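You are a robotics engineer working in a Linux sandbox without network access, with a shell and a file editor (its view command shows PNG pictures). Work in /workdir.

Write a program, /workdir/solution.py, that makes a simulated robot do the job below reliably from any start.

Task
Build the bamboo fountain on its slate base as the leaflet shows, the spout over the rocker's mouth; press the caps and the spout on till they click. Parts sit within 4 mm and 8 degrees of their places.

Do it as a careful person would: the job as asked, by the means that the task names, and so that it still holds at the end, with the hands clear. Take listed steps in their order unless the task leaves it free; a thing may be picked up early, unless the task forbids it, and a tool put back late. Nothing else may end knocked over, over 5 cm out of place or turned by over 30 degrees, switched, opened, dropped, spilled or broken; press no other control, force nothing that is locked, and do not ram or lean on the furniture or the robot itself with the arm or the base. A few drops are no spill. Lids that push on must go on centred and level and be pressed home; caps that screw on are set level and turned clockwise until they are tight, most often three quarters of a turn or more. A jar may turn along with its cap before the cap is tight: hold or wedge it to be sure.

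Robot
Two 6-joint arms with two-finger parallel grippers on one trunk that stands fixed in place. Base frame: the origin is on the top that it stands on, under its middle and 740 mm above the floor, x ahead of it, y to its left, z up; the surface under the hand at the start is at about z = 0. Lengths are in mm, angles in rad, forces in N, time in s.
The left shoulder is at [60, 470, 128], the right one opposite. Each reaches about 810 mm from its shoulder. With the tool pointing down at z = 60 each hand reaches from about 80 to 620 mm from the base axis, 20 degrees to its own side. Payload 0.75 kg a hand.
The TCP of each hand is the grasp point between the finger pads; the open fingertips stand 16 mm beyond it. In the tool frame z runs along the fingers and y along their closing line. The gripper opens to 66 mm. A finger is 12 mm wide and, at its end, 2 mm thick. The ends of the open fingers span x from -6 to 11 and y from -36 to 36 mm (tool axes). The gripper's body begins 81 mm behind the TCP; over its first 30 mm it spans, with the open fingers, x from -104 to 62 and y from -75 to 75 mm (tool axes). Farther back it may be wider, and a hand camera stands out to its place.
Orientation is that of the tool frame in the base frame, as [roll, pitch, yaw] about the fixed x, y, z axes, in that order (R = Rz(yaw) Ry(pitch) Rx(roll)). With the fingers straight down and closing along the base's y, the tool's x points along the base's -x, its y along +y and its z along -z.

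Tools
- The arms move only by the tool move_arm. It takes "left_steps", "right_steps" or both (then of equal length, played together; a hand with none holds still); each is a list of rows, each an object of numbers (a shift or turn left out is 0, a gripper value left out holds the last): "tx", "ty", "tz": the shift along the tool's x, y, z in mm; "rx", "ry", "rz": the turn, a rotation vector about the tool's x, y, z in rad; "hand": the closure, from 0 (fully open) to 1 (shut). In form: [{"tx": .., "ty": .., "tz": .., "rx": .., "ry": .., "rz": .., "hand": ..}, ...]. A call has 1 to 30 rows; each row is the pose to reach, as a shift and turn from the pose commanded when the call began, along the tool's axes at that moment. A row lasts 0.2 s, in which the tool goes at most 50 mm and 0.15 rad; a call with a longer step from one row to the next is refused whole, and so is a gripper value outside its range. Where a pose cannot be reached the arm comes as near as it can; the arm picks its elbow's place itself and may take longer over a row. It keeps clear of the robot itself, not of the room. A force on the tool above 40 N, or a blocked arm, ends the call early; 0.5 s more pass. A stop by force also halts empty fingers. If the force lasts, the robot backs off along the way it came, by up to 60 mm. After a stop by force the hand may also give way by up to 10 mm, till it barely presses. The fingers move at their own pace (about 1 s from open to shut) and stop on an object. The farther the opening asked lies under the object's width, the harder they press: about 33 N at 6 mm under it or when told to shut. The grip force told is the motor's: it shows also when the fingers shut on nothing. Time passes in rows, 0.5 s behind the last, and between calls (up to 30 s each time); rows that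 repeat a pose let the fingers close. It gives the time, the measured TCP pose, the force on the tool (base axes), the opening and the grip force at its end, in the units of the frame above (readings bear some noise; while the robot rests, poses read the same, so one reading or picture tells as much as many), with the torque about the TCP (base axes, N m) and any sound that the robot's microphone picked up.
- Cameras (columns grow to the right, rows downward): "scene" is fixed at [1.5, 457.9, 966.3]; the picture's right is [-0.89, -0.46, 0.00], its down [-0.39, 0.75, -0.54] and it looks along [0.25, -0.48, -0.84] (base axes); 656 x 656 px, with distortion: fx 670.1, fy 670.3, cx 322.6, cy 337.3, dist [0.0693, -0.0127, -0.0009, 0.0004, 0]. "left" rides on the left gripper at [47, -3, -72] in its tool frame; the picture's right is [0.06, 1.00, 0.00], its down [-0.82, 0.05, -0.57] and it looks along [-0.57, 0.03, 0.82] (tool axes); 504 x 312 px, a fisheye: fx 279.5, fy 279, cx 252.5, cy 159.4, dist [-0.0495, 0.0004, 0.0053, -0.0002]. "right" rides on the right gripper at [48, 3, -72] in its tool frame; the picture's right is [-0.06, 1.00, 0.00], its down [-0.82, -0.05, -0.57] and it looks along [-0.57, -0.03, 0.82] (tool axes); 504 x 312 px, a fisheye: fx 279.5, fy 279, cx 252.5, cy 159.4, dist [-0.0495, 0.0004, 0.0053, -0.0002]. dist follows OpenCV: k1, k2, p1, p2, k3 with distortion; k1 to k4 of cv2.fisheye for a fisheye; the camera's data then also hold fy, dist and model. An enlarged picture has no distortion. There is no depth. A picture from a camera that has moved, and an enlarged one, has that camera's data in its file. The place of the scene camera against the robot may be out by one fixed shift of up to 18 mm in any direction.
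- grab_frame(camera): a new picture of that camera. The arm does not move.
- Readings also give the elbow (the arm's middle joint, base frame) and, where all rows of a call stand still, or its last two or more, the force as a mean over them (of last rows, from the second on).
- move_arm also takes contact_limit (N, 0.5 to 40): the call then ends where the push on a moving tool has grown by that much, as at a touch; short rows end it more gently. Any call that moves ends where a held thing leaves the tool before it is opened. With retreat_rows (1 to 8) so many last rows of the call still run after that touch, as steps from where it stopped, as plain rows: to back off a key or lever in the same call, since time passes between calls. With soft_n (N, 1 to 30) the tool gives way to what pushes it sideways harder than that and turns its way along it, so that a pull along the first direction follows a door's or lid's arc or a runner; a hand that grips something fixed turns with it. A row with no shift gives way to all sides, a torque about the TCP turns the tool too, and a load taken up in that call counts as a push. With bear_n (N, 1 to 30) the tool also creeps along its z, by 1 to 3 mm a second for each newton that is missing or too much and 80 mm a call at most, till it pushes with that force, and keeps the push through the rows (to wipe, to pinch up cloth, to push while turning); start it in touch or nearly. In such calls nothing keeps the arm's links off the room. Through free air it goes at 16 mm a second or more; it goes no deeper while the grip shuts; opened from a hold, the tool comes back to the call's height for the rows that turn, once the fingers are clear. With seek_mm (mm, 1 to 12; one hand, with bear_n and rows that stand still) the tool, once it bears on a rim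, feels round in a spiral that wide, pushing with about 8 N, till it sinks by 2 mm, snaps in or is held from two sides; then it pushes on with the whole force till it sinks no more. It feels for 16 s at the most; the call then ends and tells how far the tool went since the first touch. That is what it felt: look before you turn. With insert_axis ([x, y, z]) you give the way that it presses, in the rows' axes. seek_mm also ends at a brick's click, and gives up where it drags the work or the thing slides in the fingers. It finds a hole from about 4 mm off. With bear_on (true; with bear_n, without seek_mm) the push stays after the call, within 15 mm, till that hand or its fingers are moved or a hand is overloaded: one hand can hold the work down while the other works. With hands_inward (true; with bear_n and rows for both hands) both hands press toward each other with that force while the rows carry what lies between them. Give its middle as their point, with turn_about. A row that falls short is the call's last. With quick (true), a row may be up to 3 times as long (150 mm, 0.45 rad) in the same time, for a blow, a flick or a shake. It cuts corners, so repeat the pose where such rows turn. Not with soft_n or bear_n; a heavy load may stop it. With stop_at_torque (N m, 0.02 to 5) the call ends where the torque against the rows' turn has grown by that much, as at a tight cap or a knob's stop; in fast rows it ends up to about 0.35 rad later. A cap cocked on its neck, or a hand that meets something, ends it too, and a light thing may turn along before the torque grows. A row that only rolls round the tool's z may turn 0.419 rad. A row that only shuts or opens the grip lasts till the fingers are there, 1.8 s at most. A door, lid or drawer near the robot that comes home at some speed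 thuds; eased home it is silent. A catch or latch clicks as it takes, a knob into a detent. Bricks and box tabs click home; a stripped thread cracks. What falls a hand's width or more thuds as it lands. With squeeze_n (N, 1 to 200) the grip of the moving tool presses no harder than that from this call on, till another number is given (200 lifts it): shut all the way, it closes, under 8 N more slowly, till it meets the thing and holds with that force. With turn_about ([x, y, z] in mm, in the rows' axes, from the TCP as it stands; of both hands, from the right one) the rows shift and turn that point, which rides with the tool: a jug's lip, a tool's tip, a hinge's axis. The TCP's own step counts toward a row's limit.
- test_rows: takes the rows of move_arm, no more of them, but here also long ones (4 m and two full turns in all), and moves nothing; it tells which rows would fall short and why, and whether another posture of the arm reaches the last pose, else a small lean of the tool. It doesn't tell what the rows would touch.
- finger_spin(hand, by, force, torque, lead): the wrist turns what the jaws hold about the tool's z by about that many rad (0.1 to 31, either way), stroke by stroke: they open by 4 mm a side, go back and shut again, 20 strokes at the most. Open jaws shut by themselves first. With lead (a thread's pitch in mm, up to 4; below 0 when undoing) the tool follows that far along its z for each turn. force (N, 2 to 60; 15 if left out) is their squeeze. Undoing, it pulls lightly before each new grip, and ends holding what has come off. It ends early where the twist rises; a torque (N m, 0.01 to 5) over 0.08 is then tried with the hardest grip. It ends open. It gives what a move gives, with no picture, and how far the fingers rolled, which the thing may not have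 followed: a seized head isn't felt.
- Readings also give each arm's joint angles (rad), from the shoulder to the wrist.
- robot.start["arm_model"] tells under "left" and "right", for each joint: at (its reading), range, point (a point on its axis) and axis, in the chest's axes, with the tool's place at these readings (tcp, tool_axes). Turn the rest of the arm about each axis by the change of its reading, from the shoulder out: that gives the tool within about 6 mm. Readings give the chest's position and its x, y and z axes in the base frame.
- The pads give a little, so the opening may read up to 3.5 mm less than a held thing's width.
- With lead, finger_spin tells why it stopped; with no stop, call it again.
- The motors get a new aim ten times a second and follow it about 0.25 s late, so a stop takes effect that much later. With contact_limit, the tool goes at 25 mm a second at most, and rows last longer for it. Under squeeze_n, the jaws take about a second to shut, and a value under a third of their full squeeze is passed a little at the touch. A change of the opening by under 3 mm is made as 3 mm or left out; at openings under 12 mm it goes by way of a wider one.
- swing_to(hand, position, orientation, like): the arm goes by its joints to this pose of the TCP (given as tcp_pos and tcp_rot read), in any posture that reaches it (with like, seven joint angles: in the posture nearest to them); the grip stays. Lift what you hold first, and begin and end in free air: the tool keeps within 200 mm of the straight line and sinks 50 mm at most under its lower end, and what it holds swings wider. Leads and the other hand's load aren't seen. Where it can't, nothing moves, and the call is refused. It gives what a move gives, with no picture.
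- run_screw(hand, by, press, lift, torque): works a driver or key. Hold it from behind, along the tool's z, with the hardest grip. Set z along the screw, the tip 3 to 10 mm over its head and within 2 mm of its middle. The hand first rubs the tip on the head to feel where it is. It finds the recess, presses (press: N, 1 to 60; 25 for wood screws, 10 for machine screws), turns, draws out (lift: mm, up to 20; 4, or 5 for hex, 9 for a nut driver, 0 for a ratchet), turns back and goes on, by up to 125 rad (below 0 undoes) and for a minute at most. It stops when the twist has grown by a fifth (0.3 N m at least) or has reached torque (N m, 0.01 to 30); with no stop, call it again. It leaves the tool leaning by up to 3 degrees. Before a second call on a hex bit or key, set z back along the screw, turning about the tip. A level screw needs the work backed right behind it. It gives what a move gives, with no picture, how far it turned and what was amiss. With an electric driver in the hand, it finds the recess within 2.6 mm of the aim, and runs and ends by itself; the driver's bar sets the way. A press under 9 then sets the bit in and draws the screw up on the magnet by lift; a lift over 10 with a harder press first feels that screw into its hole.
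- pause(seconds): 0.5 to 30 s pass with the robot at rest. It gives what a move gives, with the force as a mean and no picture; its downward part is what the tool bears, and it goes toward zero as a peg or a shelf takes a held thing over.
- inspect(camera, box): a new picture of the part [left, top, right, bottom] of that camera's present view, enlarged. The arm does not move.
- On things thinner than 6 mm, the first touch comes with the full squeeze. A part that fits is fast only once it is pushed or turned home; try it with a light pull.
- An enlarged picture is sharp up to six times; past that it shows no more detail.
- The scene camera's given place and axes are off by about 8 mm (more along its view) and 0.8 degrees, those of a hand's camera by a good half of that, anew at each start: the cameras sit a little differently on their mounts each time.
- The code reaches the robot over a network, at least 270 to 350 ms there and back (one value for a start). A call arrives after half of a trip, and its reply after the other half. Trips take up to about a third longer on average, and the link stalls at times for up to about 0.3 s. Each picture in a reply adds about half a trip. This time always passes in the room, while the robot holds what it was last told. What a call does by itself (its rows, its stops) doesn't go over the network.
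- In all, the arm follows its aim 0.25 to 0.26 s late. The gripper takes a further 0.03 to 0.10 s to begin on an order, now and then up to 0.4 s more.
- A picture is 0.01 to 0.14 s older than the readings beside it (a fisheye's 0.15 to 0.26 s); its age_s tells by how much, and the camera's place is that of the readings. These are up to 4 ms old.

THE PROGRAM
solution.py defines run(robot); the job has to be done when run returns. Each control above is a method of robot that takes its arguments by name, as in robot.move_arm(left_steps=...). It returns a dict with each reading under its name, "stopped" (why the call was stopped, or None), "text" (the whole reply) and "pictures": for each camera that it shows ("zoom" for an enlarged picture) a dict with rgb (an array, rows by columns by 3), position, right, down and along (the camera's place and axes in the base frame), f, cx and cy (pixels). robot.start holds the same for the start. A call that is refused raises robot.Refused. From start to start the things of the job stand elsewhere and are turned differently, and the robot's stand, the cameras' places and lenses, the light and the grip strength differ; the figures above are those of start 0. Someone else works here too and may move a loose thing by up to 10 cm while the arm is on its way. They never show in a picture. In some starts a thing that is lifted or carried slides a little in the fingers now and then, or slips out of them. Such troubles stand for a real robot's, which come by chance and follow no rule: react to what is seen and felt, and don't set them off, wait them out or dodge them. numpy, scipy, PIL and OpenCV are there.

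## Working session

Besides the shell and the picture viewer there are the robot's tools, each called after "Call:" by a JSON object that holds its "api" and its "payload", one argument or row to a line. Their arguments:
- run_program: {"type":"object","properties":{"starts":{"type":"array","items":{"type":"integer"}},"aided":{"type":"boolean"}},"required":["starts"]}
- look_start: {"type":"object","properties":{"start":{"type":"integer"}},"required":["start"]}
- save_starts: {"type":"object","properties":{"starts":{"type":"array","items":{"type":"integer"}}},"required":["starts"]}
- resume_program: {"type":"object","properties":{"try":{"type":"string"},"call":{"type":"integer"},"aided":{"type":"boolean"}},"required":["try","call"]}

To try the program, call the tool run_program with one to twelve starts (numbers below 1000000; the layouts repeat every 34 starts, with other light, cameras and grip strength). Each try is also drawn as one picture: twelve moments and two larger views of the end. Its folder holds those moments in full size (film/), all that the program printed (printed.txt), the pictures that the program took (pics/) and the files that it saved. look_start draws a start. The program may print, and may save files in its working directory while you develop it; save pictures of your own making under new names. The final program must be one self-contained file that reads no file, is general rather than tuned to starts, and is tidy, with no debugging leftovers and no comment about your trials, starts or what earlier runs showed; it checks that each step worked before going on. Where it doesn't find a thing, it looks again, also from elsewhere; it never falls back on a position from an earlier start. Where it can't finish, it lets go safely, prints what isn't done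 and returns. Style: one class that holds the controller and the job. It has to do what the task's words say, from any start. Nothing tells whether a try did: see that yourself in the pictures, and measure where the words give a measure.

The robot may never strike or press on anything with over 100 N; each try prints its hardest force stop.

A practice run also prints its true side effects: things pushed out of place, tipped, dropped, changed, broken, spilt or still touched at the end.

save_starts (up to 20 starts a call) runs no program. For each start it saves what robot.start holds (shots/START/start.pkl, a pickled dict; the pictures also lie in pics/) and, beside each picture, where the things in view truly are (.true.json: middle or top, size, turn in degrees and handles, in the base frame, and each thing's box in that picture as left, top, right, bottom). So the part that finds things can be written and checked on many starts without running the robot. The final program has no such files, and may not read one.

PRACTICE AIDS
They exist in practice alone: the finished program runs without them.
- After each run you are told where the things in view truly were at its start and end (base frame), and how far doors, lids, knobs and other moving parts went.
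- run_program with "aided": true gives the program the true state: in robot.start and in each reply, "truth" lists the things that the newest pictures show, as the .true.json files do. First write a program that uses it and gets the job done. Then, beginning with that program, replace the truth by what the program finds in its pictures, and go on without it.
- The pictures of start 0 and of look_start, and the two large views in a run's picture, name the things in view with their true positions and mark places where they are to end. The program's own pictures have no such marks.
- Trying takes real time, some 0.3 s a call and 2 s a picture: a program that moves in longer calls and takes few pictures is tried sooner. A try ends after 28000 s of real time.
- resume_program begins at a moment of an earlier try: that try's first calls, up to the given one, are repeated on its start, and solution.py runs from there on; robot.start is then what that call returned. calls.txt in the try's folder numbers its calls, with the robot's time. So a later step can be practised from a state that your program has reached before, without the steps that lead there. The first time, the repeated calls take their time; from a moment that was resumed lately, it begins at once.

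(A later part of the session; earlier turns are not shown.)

```bash
cd /workdir && cat src/d_vision.py src/y_dev.py
```

```text
# ---------------------------------------------------------------- fitting shapes to pictures

# Log red/green, log blue/green and log green against the table's: their means and deviations.
COLOURS = {"table": ((0, 0, -0.1), (0.04, 0.04, 0.4)),
           "bamboo": ((0.335, -0.43, -0.35), (0.06, 0.105, 0.55)),
           "glaze": ((-0.28, 0.185, -0.5), (0.135, 0.06, 0.5)),
           "stone": ((0.18, 0.09, -0.15), (0.04, 0.04, 0.42)),
           "paper": ((0.17, 0.08, 0.0), (0.04, 0.05, 0.3)),
           "cord": ((0.175, 0.13, -1.15), (0.032, 0.036, 0.3)),
           "wood": ((0.385, -0.055, -0.95), (0.08, 0.11, 0.5)),
           "slate": ((0.11, 0.185, -0.75), (0.04, 0.045, 0.42))}
TONES = np.float32([[0.3, 0.45, 0.25], [1.9, -1.9, 0], [0.8, 0.8, -1.6]])


def tints(rgb):
    logs = np.log(cv2.GaussianBlur(rgb.astype(np.float32), (0, 0), 0.8) + 6)
    return logs @ np.float32([[1, -1, 0], [0, -1, 1], [0, 1, 0]]).T


def colour_map(view, colour):
    """How much each pixel of a view looks like a colour, in percent."""
    if colour not in view.maps:
        mean, deviation = np.float32(COLOURS[colour])
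        misfit = (np.maximum(tints(view.rgb) - view.balance, np.float32([-0.4, -0.6, -1.5])) - mean) ** 2 @ deviation ** -2
        view.maps[colour] = (0.5 + 12500 / (125 + misfit * misfit * misfit)).astype(np.uint8)
    return view.maps[colour]


def make_view(picture, camera, balance, robot):
    """An enlarged picture with its camera's pose and, in the camera's frame, the robot's bodies.

    Its tones are brightness and two colour channels in linear light; shadows on the table don't show in the latter."""
    light = cv2.GaussianBlur((picture["rgb"] / np.float32(255 * np.exp([balance[0], 0, balance[1]]))) ** 2, (0, 0), 0.8)
    return Bag(rgb=picture["rgb"], tones=light @ TONES.T, f=picture["f"], centre=np.array([picture["cx"], picture["cy"]]) - 0.35,
               size=np.array(picture["rgb"].shape[1::-1]), camera=camera, balance=balance, maps={},
               robot=[(form, inv(camera) @ T, margin) for form, T, margin in robot])


def project(view, points):
    """Pixels of points given in the camera's frame."""
    return points[..., :2] / np.maximum(points[..., 2:], 1.0) * view.f + view.centre


def hidden(points, eye, things):
    """Which points lie behind one of the things, each given as (shape, pose, margin)."""
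    behind = np.zeros(len(points), bool)
    for form, T, margin in things:
        rays, origin = (points - eye) @ T[:3, :3], apply(inv(T), eye)
        to_centre = form.centre - origin
        miss = to_centre @ to_centre - (rays @ to_centre) ** 2 / (rays ** 2).sum(1)
        if (miss < (form.radius + margin) ** 2).any():
            for solid in form.solids:
                behind |= pierce(solid, origin, rays, margin) < 1
    return behind


def outline(view, camera, form, T, things=()):
    """The edge samples of a shape that a view shows."""
    M = inv(camera) @ T
    eye = inv(M)[:3, 3]
    rays = form.at - eye
    f1, f2 = -(rays * form.n1).sum(1), -(rays * form.n2).sum(1)
    rim = (f1 > 0) != (f2 > 0)
    slant = np.minimum(f1, f2) / np.linalg.norm(rays, axis=1)
    keep = np.flatnonzero(rim | (form.sharp & (slant > 0.12)))
    local = apply(M, form.at[keep])
    pixels = project(view, local)
    keep = keep[(local[:, 2] > 15) & (pixels > 4).all(1) & (pixels < view.size - 5).all(1)]
    covered, backed = np.zeros((2, len(keep)), bool)
    for index, solid in enumerate(form.solids):
        entry = np.where(form.owner[keep] == index, np.inf, pierce(solid, eye, rays[keep], -0.03))
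        covered |= entry < 1
        backed |= np.isfinite(entry)
    whole = (~covered).sum()
    covered |= hidden(apply(T, form.at[keep]), camera[:3, 3], things) | hidden(apply(M, form.at[keep]), np.zeros(3), view.robot)
    keep, backed = keep[~covered], backed[~covered]
    at = form.at[keep]
    local = apply(M, at)
    pixels = project(view, local)
    tangent = (project(view, apply(M, at + 0.1 * form.along[keep])) - pixels) * 10
    scale = np.linalg.norm(tangent, axis=1) + 1e-9
    normal = tangent[:, ::-1] * [1, -1] / scale[:, None]
    outward = project(view, apply(M, at + 0.1 * (form.n1[keep] + form.n2[keep]))) - pixels
    normal[(normal * outward).sum(1) < 0] *= -1
    return Bag(at=at, pixels=pixels, normal=normal, outer=rim[keep] & ~backed, mark=form.owner[keep] < 0,
               span=scale * form.length[keep], zoom=view.f / np.maximum(local[:, 2], 1), index=keep,
               shown=len(keep) / max(whole, 1))


def lookup(image, pixels):
    pixels = pixels.astype(np.float32)
    return cv2.remap(image, pixels[..., 0], pixels[..., 1], cv2.INTER_LINEAR, borderMode=cv2.BORDER_REPLICATE)


def find_edges(view, line, reach, colour):
    """Adds to an outline the picture's edges across each sample: their offsets and strengths."""
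    step = max(0.5, reach / 40)
    offsets = np.arange(-reach - 2, reach + 2.01, step)
    across = line.pixels[:, None] + offsets[None, :, None] * line.normal[:, None]
    beside = line.normal[:, None, ::-1] * [1.2, -1.2]
    profile = sum(lookup(view.tones, across + k * beside) for k in (-1, 0, 1)) / 3
    slope = np.linalg.norm(profile[:, 2:] - profile[:, :-2], axis=2) / (2 * step)
    slope = cv2.GaussianBlur(slope, (5, 1), 0.5 / step)
    left, mid, right = slope[:, :-2], slope[:, 1:-1], slope[:, 2:]
    contrast = mid / (profile[:, 2:-2, 0] + 0.01) ** 0.8
    strength = np.where((mid > left) & (mid >= right) & (contrast > 0.03), contrast ** 2 / (contrast ** 2 + 0.08 ** 2), 0)
    if colour:
        likeness = colour_map(view, colour)
        shift = 2.5 * line.normal[:, None]
        inside, outside = (lookup(likeness, across[:, 2:-2] + k * shift) / 100 for k in (-1, 1))
        strength = strength * np.where(line.outer[:, None], (0.15 + 0.85 * inside) * (1 - 0.75 * outside), 0.7)
    place = offsets[2:-2] + step * 0.5 * (left - right) / np.minimum(left - 2 * mid + right, -1e-9)
    best = np.argsort(-strength, axis=1)[:, :4]
    line.strength = np.take_along_axis(strength, best, 1)
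    line.offset = np.where(line.strength > 0, np.take_along_axis(place, best, 1), 0)


def fit(pairs, poses, spread, reaches, start=None):
    """Fits parameters so that shapes' edges meet the edges in pictures.

    pairs lists (view, shape, things that may hide it); poses(x) gives a (camera pose, shape pose) for each;
    spread is the prior covariance of x about zero; reaches are the search widths in mm, round by round."""
    prior = np.linalg.inv(spread)
    x = np.zeros(len(prior)) if start is None else np.array(start, float)
    steps = 1e-3 * np.sqrt(np.diag(spread))

    def relative(values):
        return [inv(camera) @ T for camera, T in poses(values)]

    for reach in reaches:
        lines = [outline(view, camera, form, T, things) for (view, form, things), (camera, T) in zip(pairs, poses(x))]
        undo = [inv(M) for M in relative(x)]
        rates = np.array([[untwist(M @ U) / h for M, U in zip(relative(x + h * e), undo)]
                          for h, e in zip(steps, np.eye(len(x)))])
        for (view, form, _), line in zip(pairs, lines):
            line.match = line.seen = 0.0
            if len(line.at):
                line.reach = np.clip(reach * np.median(line.zoom), 3, 70)
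                find_edges(view, line, line.reach, form.colour)
        for width in (0.6, 0.45, 0.35, 0.27, 0.22):
            information, pull = prior.copy(), -prior @ x
            for k, ((view, _, _), line, M) in enumerate(zip(pairs, lines, relative(x))):
                if not len(line.at):
                    continue
                local = apply(M, line.at)
                depth = np.maximum(local[:, 2:], 10)
                gaps = line.offset - ((project(view, local) - line.pixels) * line.normal).sum(1)[:, None]
                blur = max(width * line.reach, 0.7)
                votes = line.strength * np.exp(-0.5 * (gaps / blur) ** 2)
                total = votes.sum(1)
                line.gap = (votes * gaps).sum(1) / (total + 1e-9)
                trust = total / (total + 0.25) * np.where(line.outer | line.mark, 1, 0.3)
                error = 0.3 ** 2 + (0.15 * line.zoom) ** 2 + (0.25 * blur) ** 2
                line.weight = trust * line.span / np.maximum(12, 8 * line.zoom) / error
                push = np.hstack([line.normal, -(line.normal * local[:, :2]).sum(1)[:, None] / depth]) * view.f / depth
                J = np.hstack([push, np.cross(local, push)]) @ rates[:, k].T
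                information += J.T @ (J * line.weight[:, None])
                pull += J.T @ (line.weight * line.gap)
                near = np.abs(gaps) < np.maximum(1.2, 0.6 * line.zoom)[:, None]
                counted = line.span * (line.outer | line.mark)
                line.seen = (counted / line.zoom).sum()
                line.match = counted @ np.minimum((line.strength * near).max(1) / 0.2, 1) / (counted.sum() + 1e-9)
            x += np.linalg.solve(information, pull)
    return Bag(x=x, spread=np.linalg.inv(information), lines=lines, poses=poses(x), strain=np.sqrt(x @ prior @ x))


def spread_of(*deviations):
    return np.diag(np.hstack(deviations).astype(float) ** 2)


def visible(view, camera, points, things):
    """Pixels of points, and which of them the view shows."""
    local = apply(inv(camera), points)
    pixels = project(view, local)
    shown = (local[:, 2] > 15) & (pixels > 2).all(1) & (pixels < view.size - 3).all(1)
    if shown.any():
        shown[shown] = ~(hidden(points[shown], camera[:3, 3], things) | hidden(local[shown], np.zeros(3), view.robot))
    return pixels, shown


def filled(view, camera, form, T, things):
    """The share of a shape that a view shows, and how much of that has the shape's colour."""
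    pixels, shown = visible(view, camera, apply(T, form.filling), things)
    return shown.mean(), lookup(colour_map(view, form.colour), pixels[shown][None]).mean() / 100 if shown.any() else 0.0


def convincing(match, fill):
    """Whether enough of a shape's edges and colour show for it to be there."""
    return match > 0.62 and fill > 0.4 and match + fill > 1.25


def on_level(view, pixel, height):
    """The point at a height that a pixel shows, or None."""
    ray = view.camera[:3, :3] @ np.append((pixel - view.centre) / view.f, 1)
    return view.camera[:3, 3] + ray * (height - view.camera[2, 3]) / ray[2] if ray[2] < -0.2 else None


def silhouettes(view, bodies):
    """A mask of bodies whose poses are given in the camera's frame."""
    mask = np.zeros(view.rgb.shape[:2], np.uint8)
    for form, T, _ in bodies:
        for solid in form.solids:
            local = apply(T, solid.points)
            if local[:, 2].min() > 10:
                cv2.fillConvexPoly(mask, cv2.convexHull(project(view, local).round().astype(np.int32)), 1)
    return cv2.dilate(mask, np.ones((5, 5), np.uint8))


def blobs(view, colour, things):
    """Patches of a colour on the table or a board that no known thing explains, with the picture's votes for that colour."""
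    bodies = [(form, inv(view.camera) @ T, margin) for form, T, margin in things]
    boards = silhouettes(view, [body for body in bodies if body[0].colour in ("wood", "slate")])
    votes = 0.016 * colour_map(view, colour).astype(np.float32) - 0.6
    votes[silhouettes(view, view.robot + [body for body in bodies if body[0].colour in (colour, "paper")]) > 0] = 0
    mask = cv2.morphologyEx((votes > 0).astype(np.uint8), cv2.MORPH_OPEN, np.ones((3, 3), np.uint8))
    _, labels, boxes, middles = cv2.connectedComponentsWithStats(cv2.dilate(mask, np.ones((3, 3), np.uint8)))
    ground = cv2.erode(((colour_map(view, "table") > 50) | (boards > 0)).astype(np.uint8), np.ones((5, 5), np.uint8))
    grounded = np.unique(labels[cv2.dilate(ground, np.ones((17, 17), np.uint8)) > 0])
    return [Bag(votes=votes, corner=boxes[k, :2], size=boxes[k, 2:4], area=boxes[k, 4], middle=middles[k]) for k in grounded if k]


def best_cover(view, blob, form, T):
    """Slides a shape's silhouette over a blob; gives the area explained in mm2, its share of the silhouette, and the pose."""
    middle = apply(T, form.centre)
    centre = apply(inv(view.camera), middle)
    corners = [project(view, apply(inv(view.camera) @ T, solid.points)) for solid in form.solids]
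    low, high = np.vstack(corners).min(0), np.vstack(corners).max(0)
    if (high - low).max() > 3 * view.size.max():
        return 0, 0, T
    zoom = view.f / centre[2]
    step = zoom * max(2.5, form.volume ** (1 / 3) / 15)
    low = low - 3 * step
    mask = np.zeros(((high - low)[::-1] / step).astype(int) + 4, np.float32)
    for points in corners:
        cv2.fillConvexPoly(mask, cv2.convexHull(((points - low) / step * 16).astype(np.int32)), 1, shift=4)
    rim = cv2.dilate(mask, np.ones((5, 5), np.uint8)) - mask
    border = np.maximum(np.array(mask.shape[::-1]) - blob.size // step, 0) + 5
    corner = blob.corner - border * step
    votes = cv2.warpAffine(blob.votes, np.float32([[step, 0, corner[0]], [0, step, corner[1]]]),
                           tuple(map(int, blob.size // step + 2 * border)), flags=cv2.WARP_INVERSE_MAP)
    scores = cv2.matchTemplate(np.dstack([votes, np.maximum(votes, 0)]), np.dstack([mask, -rim]), cv2.TM_CCORR)
    _, score, _, place = cv2.minMaxLoc(scores)
    spot = on_level(view, project(view, centre) + corner + step * np.array(place) - low, middle[2])
    if spot is None:
        return 0, 0, T
    return score * (step / zoom) ** 2, score / mask.sum(), pose(spot - middle) @ T

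    #dev-begin
    dev_miss = []
    dev_count = 0
    dev_looks = 0

    def dev_views(self, views):
        forms = [PLINTH, MAST, UPPER_LINK, LOWER_LINK, WRIST, PALM, FINGERTIP, FINGER_ROOT]
        return [dict(number=v.number, f=v.f, cx=v.centre[0] + .35, cy=v.centre[1] + .35, camera=v.camera, balance=v.balance, arm=v.arm,
                     robot=[([f is g for g in forms].index(True), v.camera @ T, m) for f, T, m in v.robot]) for v in views]

    def dev_fit(self, views, form, place, spread, without, worker):
        import pickle, sys
        f = sys._getframe(2)
        arms = [(a.held, a.sights) for a in self.arms]
        held = [bool(a.held) for a in self.arms]
        for a in self.arms: a.held, a.sights = None, [0] * 11
        pickle.dump(dict(n=self.dev_count + 1, state=self.dev_state(), views=self.dev_views(views), who=f.f_code.co_name, held=held, T=f.f_locals.get("T"), seated=f.f_locals.get("seated"),
                         part=[t is without for t in self.things].index(True), worker=worker), open("fits.pkl", "ab"))
        for a, (h, s) in zip(self.arms, arms): a.held, a.sights = h, s

    def dev(self, *a):
        import time
        np.set_printoptions(precision=3, suppress=True, linewidth=220)
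        print("[%6.1f c%4.0f]" % (self.reply["time_s"], time.process_time()), *[round(float(k), 2) if isinstance(k, (float, np.floating)) else k for k in a],
              file=open("log.txt", "a"))

    def dev_move(self, arm, was, batch):
        import sys
        f, names = sys._getframe(2), []
        while f and len(names) < 3:
            names.append(f.f_code.co_name)
            f = f.f_back
        print(self.reply["time_s"], arm.side, "/".join(names), len(batch), int(bool(arm.held)), *np.round(np.r_[was, batch[-1], arm.q, arm.lead.ravel(), backward(arm.shoulder, arm.read)], 5), *self.reply[arm.side + "_force"], arm.opening, file=open("moves.txt", "a"))

    def dev_reply(self, arm):
        extra = [l for l in self.reply["text"].split("\n") if not l.startswith(("time_s", "left_", "right_", "left joints allow", "right joints allow", "chest", "stops so far", "hardest press"))]
        if extra or self.reply["stopped"]:
            self.dev("   reply:", arm.side, self.reply["stopped"], extra, arm.q)

    def dev_show(self, name, views, result, pairs=None):
        self.dev_count += 1
        ims = []
        for k, view in enumerate(views):
            im = view.rgb.copy()
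            for l in ([result.lines[k]] if pairs is None else [l for l, p in zip(result.lines, pairs) if p[0] is view]):
                if len(l.at):
                    ok = ((abs(l.offset) < np.maximum(1.2, .6 * l.zoom)[:, None]) * l.strength).max(1) > .1
                    u = (l.pixels + .5).astype(int)
                    im[u[:, 1], u[:, 0]] = np.where(ok[:, None], [0, 255, 255], [255, 0, 0])
            ims.append(cv2.copyMakeBorder(im, 0, 656 - len(im), 0, 0, 0))
        cv2.imwrite("v%03d_%s.jpg" % (self.dev_count, name.replace(" ", "_")), np.hstack(ims)[:, :, ::-1], [cv2.IMWRITE_JPEG_QUALITY, 92, cv2.IMWRITE_JPEG_SAMPLING_FACTOR, cv2.IMWRITE_JPEG_SAMPLING_FACTOR_444])
        self.dev("  v%03d" % self.dev_count, name, " ".join("%.2f/%d" % (l.match, l.seen) for l in result.lines[:4]), "strain", result.strain)

    def dev_findings(self, findings):
        self.dev("  findings", len(findings))
        self.last_findings = findings

    def dev_found(self, f):
        self.dev("found", f.kind.name, np.round(apply(f.T, f.kind.form.centre), 1), "z", np.round(f.T[:3, 2], 2), "fill", f.fill, "match", f.match, "shown", f.shown)

    def dev_state(self):
        import copy
        return {k: v for k, v in vars(self).items() if k not in ("robot", "things", "base", "last_findings", "reply", "steps", "suspects", "lenses")}, \
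            [dict(vars(t), kind=t.kind.name) for t in self.things]

    def dev_dump(self, kinds, views):
        import pickle, resource
        self.dev_count += 1
        self.dev("search", self.dev_count, len(views), "views; MB", resource.getrusage(0).ru_maxrss // 1000)
        pickle.dump((self.dev_state(), [k.name for k in kinds], self.dev_views(views)), open("search%03d.pkl" % self.dev_count, "wb"))
    #dev-end
```

```bash
cd /workdir && cat src/e_arm.py src/f_look.py
```

```text
# ---------------------------------------------------------------- the controller and the job

Setback = RuntimeError
ROW_KEYS = ("tx", "ty", "tz", "rx", "ry", "rz")
CRUISE_HEIGHT = 185  # mm; a hand and its load cross the table above this
STANDOFF = 70  # mm from which the fingers go in straight
CARRY_COST = 2.5
SEATED, CLICKED_ON = (3.5, 0.11), (6, 0.25)  # mm and rad by which a part in its place may seem to be off


class FountainBuilder:
    """Finds the parts, plans grips for them and builds the fountain, checking each step with the cameras."""

    def __init__(self, robot):
        self.robot = robot
        self.random = np.random.default_rng(1)
        self.lenses = robot.start["pictures"]
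        self.clicked = False
        self.arms = [self.new_arm(side) for side in ("left", "right")]
        self.note(robot.start)
        for arm in self.arms:
            arm.command = arm.q.copy()
            arm.lens = inv(arm.read) @ camera_pose(self.lenses[arm.side])
        self.scene_fix = np.eye(4)
        self.balance = {}
        self.table_ends = np.array([-530.0, 530.0])
        self.floor = 165
        self.base = None
        self.things, self.suspects = [], []
        self.steps = leaflet_steps()

    def new_arm(self, side):
        model = self.robot.start["arm_model"][side]
        way = np.sign(model["axis"][0][2])
        return Bag(side=side, shoulder=np.add(model["point"][1], self.robot.start["chest position"]),
                   signs=np.array([way, 1, 1, way, 1, way]), errors=np.zeros(len(ARM_ERRORS)), spread=spread_of(ARM_ERRORS),
                   sights=[], trim=np.eye(4), lead=np.zeros(6), adrift=True, held=None, grip=None, width=0)

    def other(self, arm):
        return self.arms[arm is self.arms[0]]

    # ------------------------------------------------------------ where the robot is

    def note(self, reply):
        for arm in self.arms:
            roll, pitch, yaw = reply[arm.side + "_tcp_rot"]
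            arm.read = pose(reply[arm.side + "_tcp_pos"], rot(yaw * Z) @ rot(pitch * Y) @ rot(roll * X))
            arm.q = np.delete(reply[arm.side + "_joint angles"], 2) * arm.signs
            arm.opening, arm.force = reply[arm.side + "_opening"], reply[arm.side + "_force"]
        self.clicked |= any(word in reply["text"].partition("heard")[2] for word in ("snap", "click"))
        self.reply = reply  #dev
        return reply

    def tool(self, arm, q=None):
        """The tool's true pose, as far as it is known."""
        return arm.trim @ true_tool(arm.shoulder, arm.q if q is None else q, arm.errors)

    def rough_postures(self, arm, tools):
        """Joint readings for many true tool poses, leaving the joints' flex aside."""
        return backward(np.zeros(3), inv(stand(arm.shoulder, arm.errors)) @ tools) - arm.errors[:6]

    def posture(self, arm, tool):
        """Joint readings at which the tool truly has this pose, or None."""
        q = bent = backward(np.zeros(3), inv(arm.trim @ stand(arm.shoulder, arm.errors)) @ tool)
        if np.isnan(bent).any():
            return None
        for _ in range(3):
            q = bent - bending(q, arm.errors)
        return q if within_limits(q, 0.04) else None

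    def links(self, arm, q):
        frames, foot = chain(np.zeros(3), q + bending(q, arm.errors)), arm.trim @ stand(arm.shoulder, arm.errors)
        return foot @ frames.upper, foot @ frames.lower, foot @ frames.tool

    def arm_bodies(self, arm, q=None, opening=None):
        upper, lower, tool = self.links(arm, arm.q if q is None else q)
        fingers = [(form, tool @ T, margin) for T in finger_poses(arm.opening if opening is None else opening)
                   for form, margin in ((FINGERTIP, 1.5), (FINGER_ROOT, 3))]
        return [(UPPER_LINK, upper, 8), (LOWER_LINK, lower, 8), (WRIST, tool, 6), (PALM, tool, 5)] + fingers

    def fixtures(self):
        feet = [apply(stand(arm.shoulder, arm.errors), np.zeros(3)) * [1, 1, 0] for arm in self.arms]
        return [(PLINTH, pose(foot), 3) for foot in feet] + [(MAST, pose(np.mean(feet, 0) - 60 * X), 8)]

    def standing(self, *without):
        """The things that rest somewhere, as obstacles."""
        left_out = [id(thing) for thing in without] + [id(arm.held) for arm in self.arms]
        return [(thing.kind.form, thing.T, 12 if thing.kind is LEAFLET else 0) for thing in self.things if id(thing) not in left_out]

    def obstacles(self, *without):
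        """All that the arms must not touch; what lies beyond the table's ends counts as a wall."""
        walls = [(SLAB_OF_ROOM, pose(y * Y, rot(np.sign(y) * np.pi / 2 * X)), 0) for y in self.table_ends]
        return self.standing(*without) + self.fixtures() + walls + [(SLAB_OF_ROOM, pose(self.floor * Z), 0)]

    def gap(self, arm, q, opening, obstacles, limit=12, laden=False):
        """Free room round an arm in a posture, up to a limit."""
        points, margins = hand_points(opening)
        read = chain(arm.shoulder, q)
        outlying = apply(read.tool, points[(np.hypot(points[:, 0], points[:, 1]) > 62) | (points[:, 2] > 10)])
        own = clearance(outlying, 0, [(UPPER_LINK, read.upper, 20), (LOWER_LINK, read.lower, 3),
                                      (KEEP_OUT, pose(arm.shoulder * [1, 1, 0]), 0)], 5)
        if own < 0:
            return own - 1
        upper, lower, tool = self.links(arm, q)
        points = [apply(tool, points), apply(upper, UPPER_BEADS[:, :3]), apply(lower, LOWER_BEADS[:, :3]), apply(tool, [-165 * Z])]
        margins = [margins, UPPER_BEADS[:, 3], LOWER_BEADS[:, 3], 45]
        if laden and arm.held:
            points.append(apply(tool @ arm.grip, arm.held.kind.skin))
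            margins.append(np.ones(len(points[-1])))
        return clearance(np.vstack(points), np.hstack(margins), obstacles, limit)

    def plinth_room(self, arm, q, opening):
        points = apply(forward(arm.shoulder, q), hand_points(opening)[0])
        return clearance(points, 0, [(KEEP_OUT, pose(arm.shoulder * [1, 1, 0]), 0)], 20)

    def allowed(self, arm, tool, opening):
        """Whether the controller lets the hand come as near to its own plinth as a grip at a tool pose asks."""
        for q in (self.posture(arm, way) for way in (tool, backed(tool, 40), raised(tool, 38))):
            if q is not None and self.plinth_room(arm, q, opening) < 20:
                tools = [forward(arm.shoulder, p) for p in np.linspace(arm.command, q, 9)[1:]]
                inward = unit((arm.shoulder - tools[-1][:3, 3]) * [1, 1, 0])
                wider = (arm.opening - opening) / 2 * abs(inward @ tools[-1][:3, 1])
                reply = self.robot.test_rows(**self.rows(arm, [*tools, pose((3 - wider) * inward) @ tools[-1]]))
                if str(len(tools) + 1) in reply["text"].partition("(")[0]:
                    return False
        return True

    # ------------------------------------------------------------ moving

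    def rows(self, arm, tools, opening=None):
        undo = inv(forward(arm.shoulder, arm.command))
        hand = {} if opening is None else {"hand": float(np.clip(1 - opening / SPAN, 0, 1))}
        return {arm.side + "_steps": [dict(zip(ROW_KEYS, map(float, untwist(undo @ tool))), **hand) for tool in tools]}

    def play(self, arm, commands, opening=None):
        """Sends commanded postures as rows."""
        commands = list(subdivided([arm.command, *commands], 40)[1:]) + [commands[-1]]
        for first in range(0, len(commands), 30):
            batch = commands[first:first + 30]
            was = np.r_[arm.command, arm.q]  #dev
            reply = self.note(self.robot.move_arm(**self.rows(arm, [forward(arm.shoulder, q) for q in batch], opening)))
            self.dev_move(arm, was, batch)  #dev
            arm.command = arm.q.copy() if reply["stopped"] else batch[-1]
            self.dev_reply(arm)  #dev
            fell_short = "out of reach" in reply["text"]
            arm.adrift |= fell_short or bool(reply["stopped"])
            if reply["stopped"]:
                raise Setback(f"the {arm.side} arm stopped: {reply['stopped']}")
            if fell_short:
                arm.command = self.command_for(arm, arm.q)
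                if stride(arm.command, batch[-1]) > 20:
                    raise Setback(f"the {arm.side} arm fell short")

    def anchor(self, arm):
        """Makes a hand's commanded pose known exactly, by commanding it outright."""
        T = forward(arm.shoulder, arm.command)
        angles = [np.arctan2(T[2, 1], T[2, 2]), -np.arcsin(T[2, 0]), np.arctan2(T[1, 0], T[0, 0])]
        arm.adrift = False
        self.note(self.robot.swing_to(hand=arm.side, position=T[:3, 3].tolist(), orientation=list(map(float, angles)),
                                      like=np.insert(arm.command * arm.signs, 2, 0).tolist()))

    def command_for(self, arm, q, heading=0):
        """The command under which the soft joints come to rest at q, each from the way that it is heading."""
        return q - SAG * weight_torques(q) + arm.lead + heading * STICTION

    def follow(self, arm, path, pace=34, opening=None, free=True):
        """Moves along a path of postures; in free air it also learns how far the joints trail."""
        before, heading, commands = arm.q, np.zeros(6), []
        for q in paced([arm.q, *path], pace):
            moving = np.abs(q - before) > 3e-4
            heading, before = np.where(moving, np.sign(q - before), heading), np.where(moving, q, before)
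            commands.append(self.command_for(arm, q, heading))
        self.play(arm, commands, opening)
        if free and not arm.adrift:
            arm.lead = np.clip(arm.lead + 0.17 * np.clip(q - arm.q, -0.012, 0.012) * (heading != 0), -0.03, 0.03)

    def line(self, arm, start, end, step=15):
        """Postures along a straight line between two tool poses, as far as the arm reaches."""
        change = untwist(inv(start) @ end)
        count = int(max(np.linalg.norm(change[:3]), 200 * np.linalg.norm(change[3:])) / step) + 1
        postures = (self.posture(arm, start @ twist(change * k / count)) for k in range(1, count + 1))
        path = list(itertools.takewhile(lambda q: q is not None, postures))
        return path, len(path) == count

    def slide(self, arm, tool, pace=20, opening=None, free=True):
        path, whole = self.line(arm, self.tool(arm), tool)
        if not whole:
            raise Setback(f"the {arm.side} arm cannot reach")
        self.follow(arm, path, pace, opening, free)

    def settle(self, arm, tool, point=PAD, tolerance=0.5):
        """Brings a point of the tool frame to its place; the light wrist joints make up the last bit."""
        goal = self.posture(arm, tool)
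        if goal is None:
            raise Setback(f"the {arm.side} arm cannot reach")
        for _ in range(7):
            now = self.tool(arm)
            miss = apply(tool, point) - apply(now, point)
            self.dev_miss.append(np.round(miss, 1).tolist())  #dev
            if np.linalg.norm(miss * [1, 1, 0.35]) < tolerance and np.linalg.norm(rotvec(inv(now) @ tool)) < 0.015:
                break
            step = goal - arm.q
            still = (np.abs(step) < 0.0025) & (np.arange(6) < 3)
            frames = chain(np.zeros(3), arm.q + arm.errors[:6])
            rates = np.hstack([np.cross(frames.axes, apply(frames.tool, point) - frames.pivots) * [1, 1, 0.3], 50 * frames.axes]).T
            step[3:] += np.linalg.lstsq(rates[:, 3:], rates @ (step * still), rcond=None)[0]
            self.follow(arm, [arm.q + step * ~still])

    def climb(self, arm, q, opening, obstacles):
        """Postures straight up from q till hand and load are above all that stands on the table."""
        tool = self.tool(arm, q)
        lowest = apply(tool, hand_points(opening)[0])[:, 2].min()
        if arm.held:
            lowest = min(lowest, apply(tool @ arm.grip, arm.held.kind.skin)[:, 2].min())
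        if lowest > CRUISE_HEIGHT - 5:
            return [q]
        least = min(self.gap(arm, q, opening, obstacles, laden=True), 4) - 1
        path = self.line(arm, tool, raised(tool, CRUISE_HEIGHT - lowest), 25)[0]
        return [q, *itertools.takewhile(lambda p: self.gap(arm, p, opening, obstacles, laden=True) > least, path)]

    def route(self, arm, goal, opening):
        """A free path of postures to a goal: up, across and down."""
        obstacles = self.obstacles() + [(form, T, 25) for form, T, _ in self.arm_bodies(self.other(arm))]
        up, down = (self.climb(arm, q, opening, obstacles) for q in (arm.q, goal))
        ends = [self.gap(arm, q, opening, obstacles, laden=True) for q in (up[-1], down[-1])]

        def free(path, least):
            postures = subdivided(path, 18)
            return all(self.gap(arm, q, opening, obstacles, laden=True) > least for q in self.random.permutation(postures))

        if stride(arm.q, goal) < 70 and free([arm.q, goal], 6):
            return [goal]
        for attempt in range(400):
            count = min(attempt, 1 + attempt % 2)
            scatter = min(0.1 + attempt / 150, 0.7)
            vias = np.linspace(up[-1], down[-1], count + 2)[1:-1] + scatter * self.random.normal([0, -0.7, 0, 0, 0, 0], 1, (count, 6))
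            vias = np.clip(vias, JOINT_LOW + 0.05, JOINT_HIGH - 0.05)
            if free([up[-1], *vias, down[-1]], min(*ends, 12 if attempt < 200 else 5) - 2):
                return up[1:] + list(vias) + down[::-1]
        raise Setback(f"no free way for the {arm.side} arm")

    def travel(self, arm, goal, opening=None):
        if goal is None:
            raise Setback(f"the {arm.side} arm cannot reach")
        if arm.adrift:
            self.follow(arm, self.climb(arm, arm.q, arm.opening, self.obstacles()))
            self.anchor(arm)
        self.follow(arm, self.route(arm, goal, max(arm.opening, opening or 0)), opening=opening)

    def wake(self):
        """Lifts both hands."""
        for arm in self.arms:
            rise = max(280 - arm.read[2, 3], 1) / np.linalg.norm(arm.read[:2, 3] - arm.shoulder[:2])
            self.play(arm, [np.minimum(arm.q + [0, -rise, 0, 0, rise, 0], JOINT_HIGH)])
            self.anchor(arm)

    # ------------------------------------------------------------ looking

    def camera(self, arm, q=None):
        """True pose of a hand's camera, or with no arm of the scene camera."""
        if arm is None:
            return self.scene_fix @ camera_pose(self.lenses["scene"])
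        return true_camera(self.tool(arm, q), arm.lens, arm.errors)

    def native_pixels(self, arm, points, q=None):
        """Pixels of points in a camera's plain picture, and which of them lie inside it."""
        lens = self.lenses[arm.side if arm else "scene"]
        local = apply(inv(self.camera(arm, q)), points)
        off = np.hypot(local[:, 0], local[:, 1]) + 1e-9
        angle = np.arctan2(off, local[:, 2])
        radius = angle if arm else np.tan(np.minimum(angle, 0.95))
        pixels = lens["f"] * local[:, :2] * (radius * (1 + lens["dist"][0] * radius ** 2) / off)[:, None] + [lens["cx"], lens["cy"]]
        return pixels, ((pixels > 0) & (pixels < np.array(lens["rgb"].shape[1::-1]) - 1)).all(1)

    def robot_bodies(self):
        return self.fixtures() + [body for arm in self.arms for body in self.arm_bodies(arm)]

    def look(self, arm, points, border=15):
        """An enlarged view of some points and a border round them, or None if the camera faces away."""
        name = arm.side if arm else "scene"
        pixels, inside = self.native_pixels(arm, np.vstack([np.add(points, border * way) for way in (X, -X, Y, -Y, Z, -Z)]))
        if not inside.any():
            return None
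        size = np.array(self.lenses[name]["rgb"].shape[1::-1])
        low, high = np.clip(pixels.min(0), 0, size), np.clip(pixels.max(0), 0, size)
        side = int(np.clip((high - low).max(), size[0] / 6, size[1]))
        corner = np.clip((low + high - side) / 2, 0, size - side).astype(int)
        picture = self.robot.inspect(camera=name, box=np.append(corner, corner + side).tolist())["pictures"]["zoom"]
        lens = inv(arm.read) @ camera_pose(picture) if arm else camera_pose(picture)
        camera = true_camera(self.tool(arm), lens, arm.errors) if arm else self.scene_fix @ lens
        view = make_view(picture, camera, self.balance[name], self.robot_bodies())
        view.arm, view.lens, view.q = arm, lens, arm and arm.q
        view.number = self.dev_looks = self.dev_looks + 1  #dev
        return view

    def table_spots(self, step=40, ends=None):
        low, high = self.table_ends if ends is None else ends
        return block(np.arange(0, 761, step), np.arange(low + 10, high, step), [0])

    def learn_table(self):
        """Learns the table's colour in each camera, as the white balance, and how far the table runs."""
        spots = self.table_spots(10, (-900, 900))
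        for arm in (None, *self.arms):
            name = arm.side if arm else "scene"
            pixels, inside = self.native_pixels(arm, spots)
            colours = lookup(tints(self.lenses[name]["rgb"]), pixels[inside][None])[0]
            green = colours[(colours[:, 0] + colours[:, 1] < -0.15) & (colours[:, 0] < 0) & (colours[:, 2] > 4)]
            self.balance[name] = np.median(green, 0)
            if arm is None:
                table = spots[inside][np.linalg.norm((colours - self.balance[name]) * [1, 1, 0.08], axis=1) < 0.05]
                lanes, counts = np.unique(table[:, 1], return_counts=True)
                self.table_ends = np.array([min(lanes[counts > 8].min(), -530), max(lanes[counts > 8].max(), 530)])

    def viewpoints(self, arm, target, distances, elevations, count):
        """Postures, free of obstacles, from which a hand's camera faces a point."""
        azimuth, elevation = self.random.uniform(-np.pi, np.pi, 4000), self.random.uniform(*elevations, 4000)
        sight = -np.stack([np.cos(azimuth) * np.cos(elevation), np.sin(azimuth) * np.cos(elevation), np.sin(elevation)], 1)
        across = np.cross(sight, self.random.normal(size=sight.shape))
        across /= np.linalg.norm(across, axis=1, keepdims=True)
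        tools = np.tile(np.eye(4), (len(sight), 1, 1))
        tools[:, :3, :3] = np.stack([np.cross(across, sight), across, sight], 2) @ rot(GAZE * Y)
        tools[:, :3, 3] = target - sight * self.random.uniform(*distances, (len(sight), 1)) - tools[:, :3, :3] @ CAMERA_SEAT
        postures = self.rough_postures(arm, tools)
        obstacles, room = self.obstacles(), 12 if len(arm.sights) > 2 else 30
        easy = postures[(awkwardness(postures) < 0.6) & (tools[:, 2, 3] > CRUISE_HEIGHT)]
        return list(itertools.islice((q for q in easy if self.gap(arm, q, SPAN, obstacles, room) >= room), count))

    def watch(self, arm, points, busy=()):
        """Parks a hand where its camera sees some points, away from the other arm's coming postures
        and out of the scene camera's sight of them."""
        worker, target = self.other(arm), np.mean(points, 0)
        keep_off = [body for q in busy for body in self.arm_bodies(worker, q)]
        screens = self.standing() + (self.arm_bodies(worker, busy[-1]) if len(busy) else [])
        scene_eye = self.camera(None)[:3, 3]

        def cost(q):
            eye = self.camera(arm, q)[:3, 3]
            return (4 * hidden(points, scene_eye, self.arm_bodies(arm, q)).mean() + 3 * hidden(points, eye, screens).mean()
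                    + 3 * (1 - self.native_pixels(arm, points, q)[1].mean()) + 3 * hidden(points, eye, self.arm_bodies(arm, q)).mean()
                    + abs(unit((eye - target)[:2]) @ unit((scene_eye - target)[:2])) + np.linalg.norm(eye - target) / 400
                    + max(0, 330 - eye[1] * np.sign(arm.shoulder[1])) / 80 + (90 - self.gap(arm, q, SPAN, keep_off, 90)) / 6)

        far = np.linalg.norm(target - arm.shoulder)
        arm.trim = np.eye(4)
        choices = sorted(self.viewpoints(arm, target, (280, max(far, 550)), (0.2, 1.0), 60), key=cost)
        self.go_to_any(arm, [q for q in choices[:6] if cost(q) < cost(arm.q) - 0.7])

    def go_to_any(self, arm, postures):
        """Moves an empty hand to the first of some postures to which a way is free."""
        for q in postures:
            if self.gap(arm, q, SPAN, self.arm_bodies(self.other(arm)), 40) >= 40:
                try:
                    path = self.route(arm, q, SPAN)
                except Setback:
                    continue
                self.follow(arm, path, opening=SPAN)
                return True
        return False

    # ------------------------------------------------------------ calibration

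    def find_base(self):
        """Finds the slate base with the scene camera, and corrects that camera's pose by it."""
        middle = block(range(220, 441, 55), range(-250, 251, 50), [SLAB])
        most_shown = 0
        for _ in range(5):
            for arm in self.arms:
                self.watch(arm, middle, [self.other(arm).q])
            view = self.look(None, middle, 120)
            guesses = [T for _, T in self.proposals([view], [BASE])[:2]]
            if guesses:
                close = self.look(None, apply(guesses[0], BASE.form.points), 45)
                results = [fit([(close, BASE.form, ())], lambda x, T=T: [(close.lens @ twist(x[:6]), T @ twist(x[6:]))],
                               spread_of([8, 8, 14], [0.014] * 3, [40, 40, 0.01, 1e-5, 1e-5, 0.2]), (30, 20, 12, 8, 4, 2, 2))
                           for T in guesses]
                best = max(results, key=lambda result: result.lines[0].match)
                (camera, T), line = best.poses[0], best.lines[0]
                self.dev_show("base", [close], best)  #dev
                shown = filled(close, camera, BASE.form, T, ())[0] * (line.match > 0.75)
                if shown > most_shown:
                    most_shown, self.base, self.scene_fix = shown, Bag(kind=BASE, T=T, built=True), camera @ inv(close.lens)
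                    middle = apply(T, block(range(-140, 141, 40), range(-80, 81, 40), [SLAB]))
            if most_shown > 0.85:
                break
            for arm in self.arms:
                self.go_to_any(arm, self.viewpoints(arm, arm.shoulder * [4, 1, 0], (300, 450), (1.0, 1.5), 5))
        if self.base is None:
            raise Setback("the slate base was not found")
        self.things.append(self.base)

    def follow_base(self):
        """Sees whether the base has been moved, and if so where to."""
        T = self.base.T
        for arm in self.arms:
            self.watch(arm, apply(T, oblong(240, 120, SLAB)), [self.other(arm).q])
        view = self.look(None, apply(T, BASE.form.points), 110)
        spread = spread_of([50, 50, 0.01, 1e-5, 1e-5, 0.2])
        for attempt in range(80):
            result = fit([(view, BASE.form, ())], lambda x: [(view.camera, T @ twist(x))], spread, (30, 20, 12, 8, 4, 2, 2)[4 * (not attempt):],
                         self.random.multivariate_normal(np.zeros(6), spread) * (attempt > 0))
            if result.lines[0].match > 0.68:
                found = result.poses[0][1]
                self.dev("follow_base", attempt, result.lines[0].match, result.x)  #dev
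                if alike(BASE, found, T, 2, 0.015):
                    break
                for thing in self.things:
                    if thing.built:
                        thing.T = found @ inv(T) @ thing.T
                return True
        return False

    def sight_base(self, arm):
        """Measures a hand camera's pose against the base, and refits the arm's errors to all such sights."""
        form, T = BASE.form, self.base.T
        view = self.look(arm, apply(T, form.points), 25 if len(arm.sights) > 2 else 100)
        rates = derivative(lambda e: true_camera(true_tool(arm.shoulder, view.q, e), view.lens, e), arm.errors, ARM_ERRORS)
        spread = rates @ arm.spread @ rates.T + spread_of([2] * 3, [0.006] * 3)
        pairs = [(view, form, self.standing(self.base))]

        def poses(x):
            return [(view.camera @ twist(x), T)]

        for attempt in range(12):
            start = self.random.multivariate_normal(np.zeros(6), spread) * (attempt > 0)
            result = fit(pairs, poses, spread, (50, 35, 20, 12, 8, 4, 2)[3 * (len(arm.sights) > 3):], start)
            if result.lines[0].match > 0.7:
                break
        result = fit(pairs, poses, spread_of([100] * 3, [0.3] * 3), (3, 2, 2), result.x)
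        self.dev_show("sight", [view], result)  #dev
        if result.lines[0].match > 0.7 and result.lines[0].shown > 0.4:
            weight = np.linalg.inv(result.spread + spread_of([0.4] * 3, [0.0012] * 3))
            arm.sights.append(Bag(q=view.q, lens=view.lens, camera=result.poses[0][0], weight=weight))
            self.refit_errors(arm)

    def refit_errors(self, arm):
        for _ in range(3):
            information = np.diag(ARM_ERRORS ** -2.0)
            pull = -information @ arm.errors
            for sight in arm.sights:
                def camera(errors):
                    return true_camera(true_tool(arm.shoulder, sight.q, errors), sight.lens, errors)

                rates, miss = derivative(camera, arm.errors, ARM_ERRORS), untwist(inv(camera(arm.errors)) @ sight.camera)
                sight.misfit = miss @ sight.weight @ miss
                weight = sight.weight / np.sqrt(1 + sight.misfit / 25)
                information += rates.T @ weight @ rates
                pull += rates.T @ weight @ miss
            arm.spread = np.linalg.inv(information)
            arm.errors = arm.errors + arm.spread @ pull

    def calibrate(self, arm):
        """Learns an arm's errors by looking at the base from the postures that tell the most."""
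        target = apply(self.base.T, SLAB * Z)
        choices = []
        for q in self.viewpoints(arm, target, (230, 520), (0.5, 1.55), 90):
            rates = derivative(lambda e: true_camera(true_tool(arm.shoulder, q, e), arm.lens, e), arm.errors, ARM_ERRORS)
            far = np.linalg.norm(self.camera(arm, q)[:3, 3] - target) / 300
            choices.append((q, rates / np.repeat([0.6 * far ** 2, 0.002 * far], 3)[:, None]))
        for _ in range(30):
            if len(arm.sights) >= 11 or not choices:
                break
            choices.sort(key=lambda choice: np.linalg.slogdet(np.eye(6) + choice[1] @ arm.spread @ choice[1].T)[1])
            if self.go_to_any(arm, [choices.pop()[0]]):
                self.sight_base(arm)
        self.dev("calibrated", arm.side, [round(s.misfit) for s in arm.sights], arm.errors)  #dev
```

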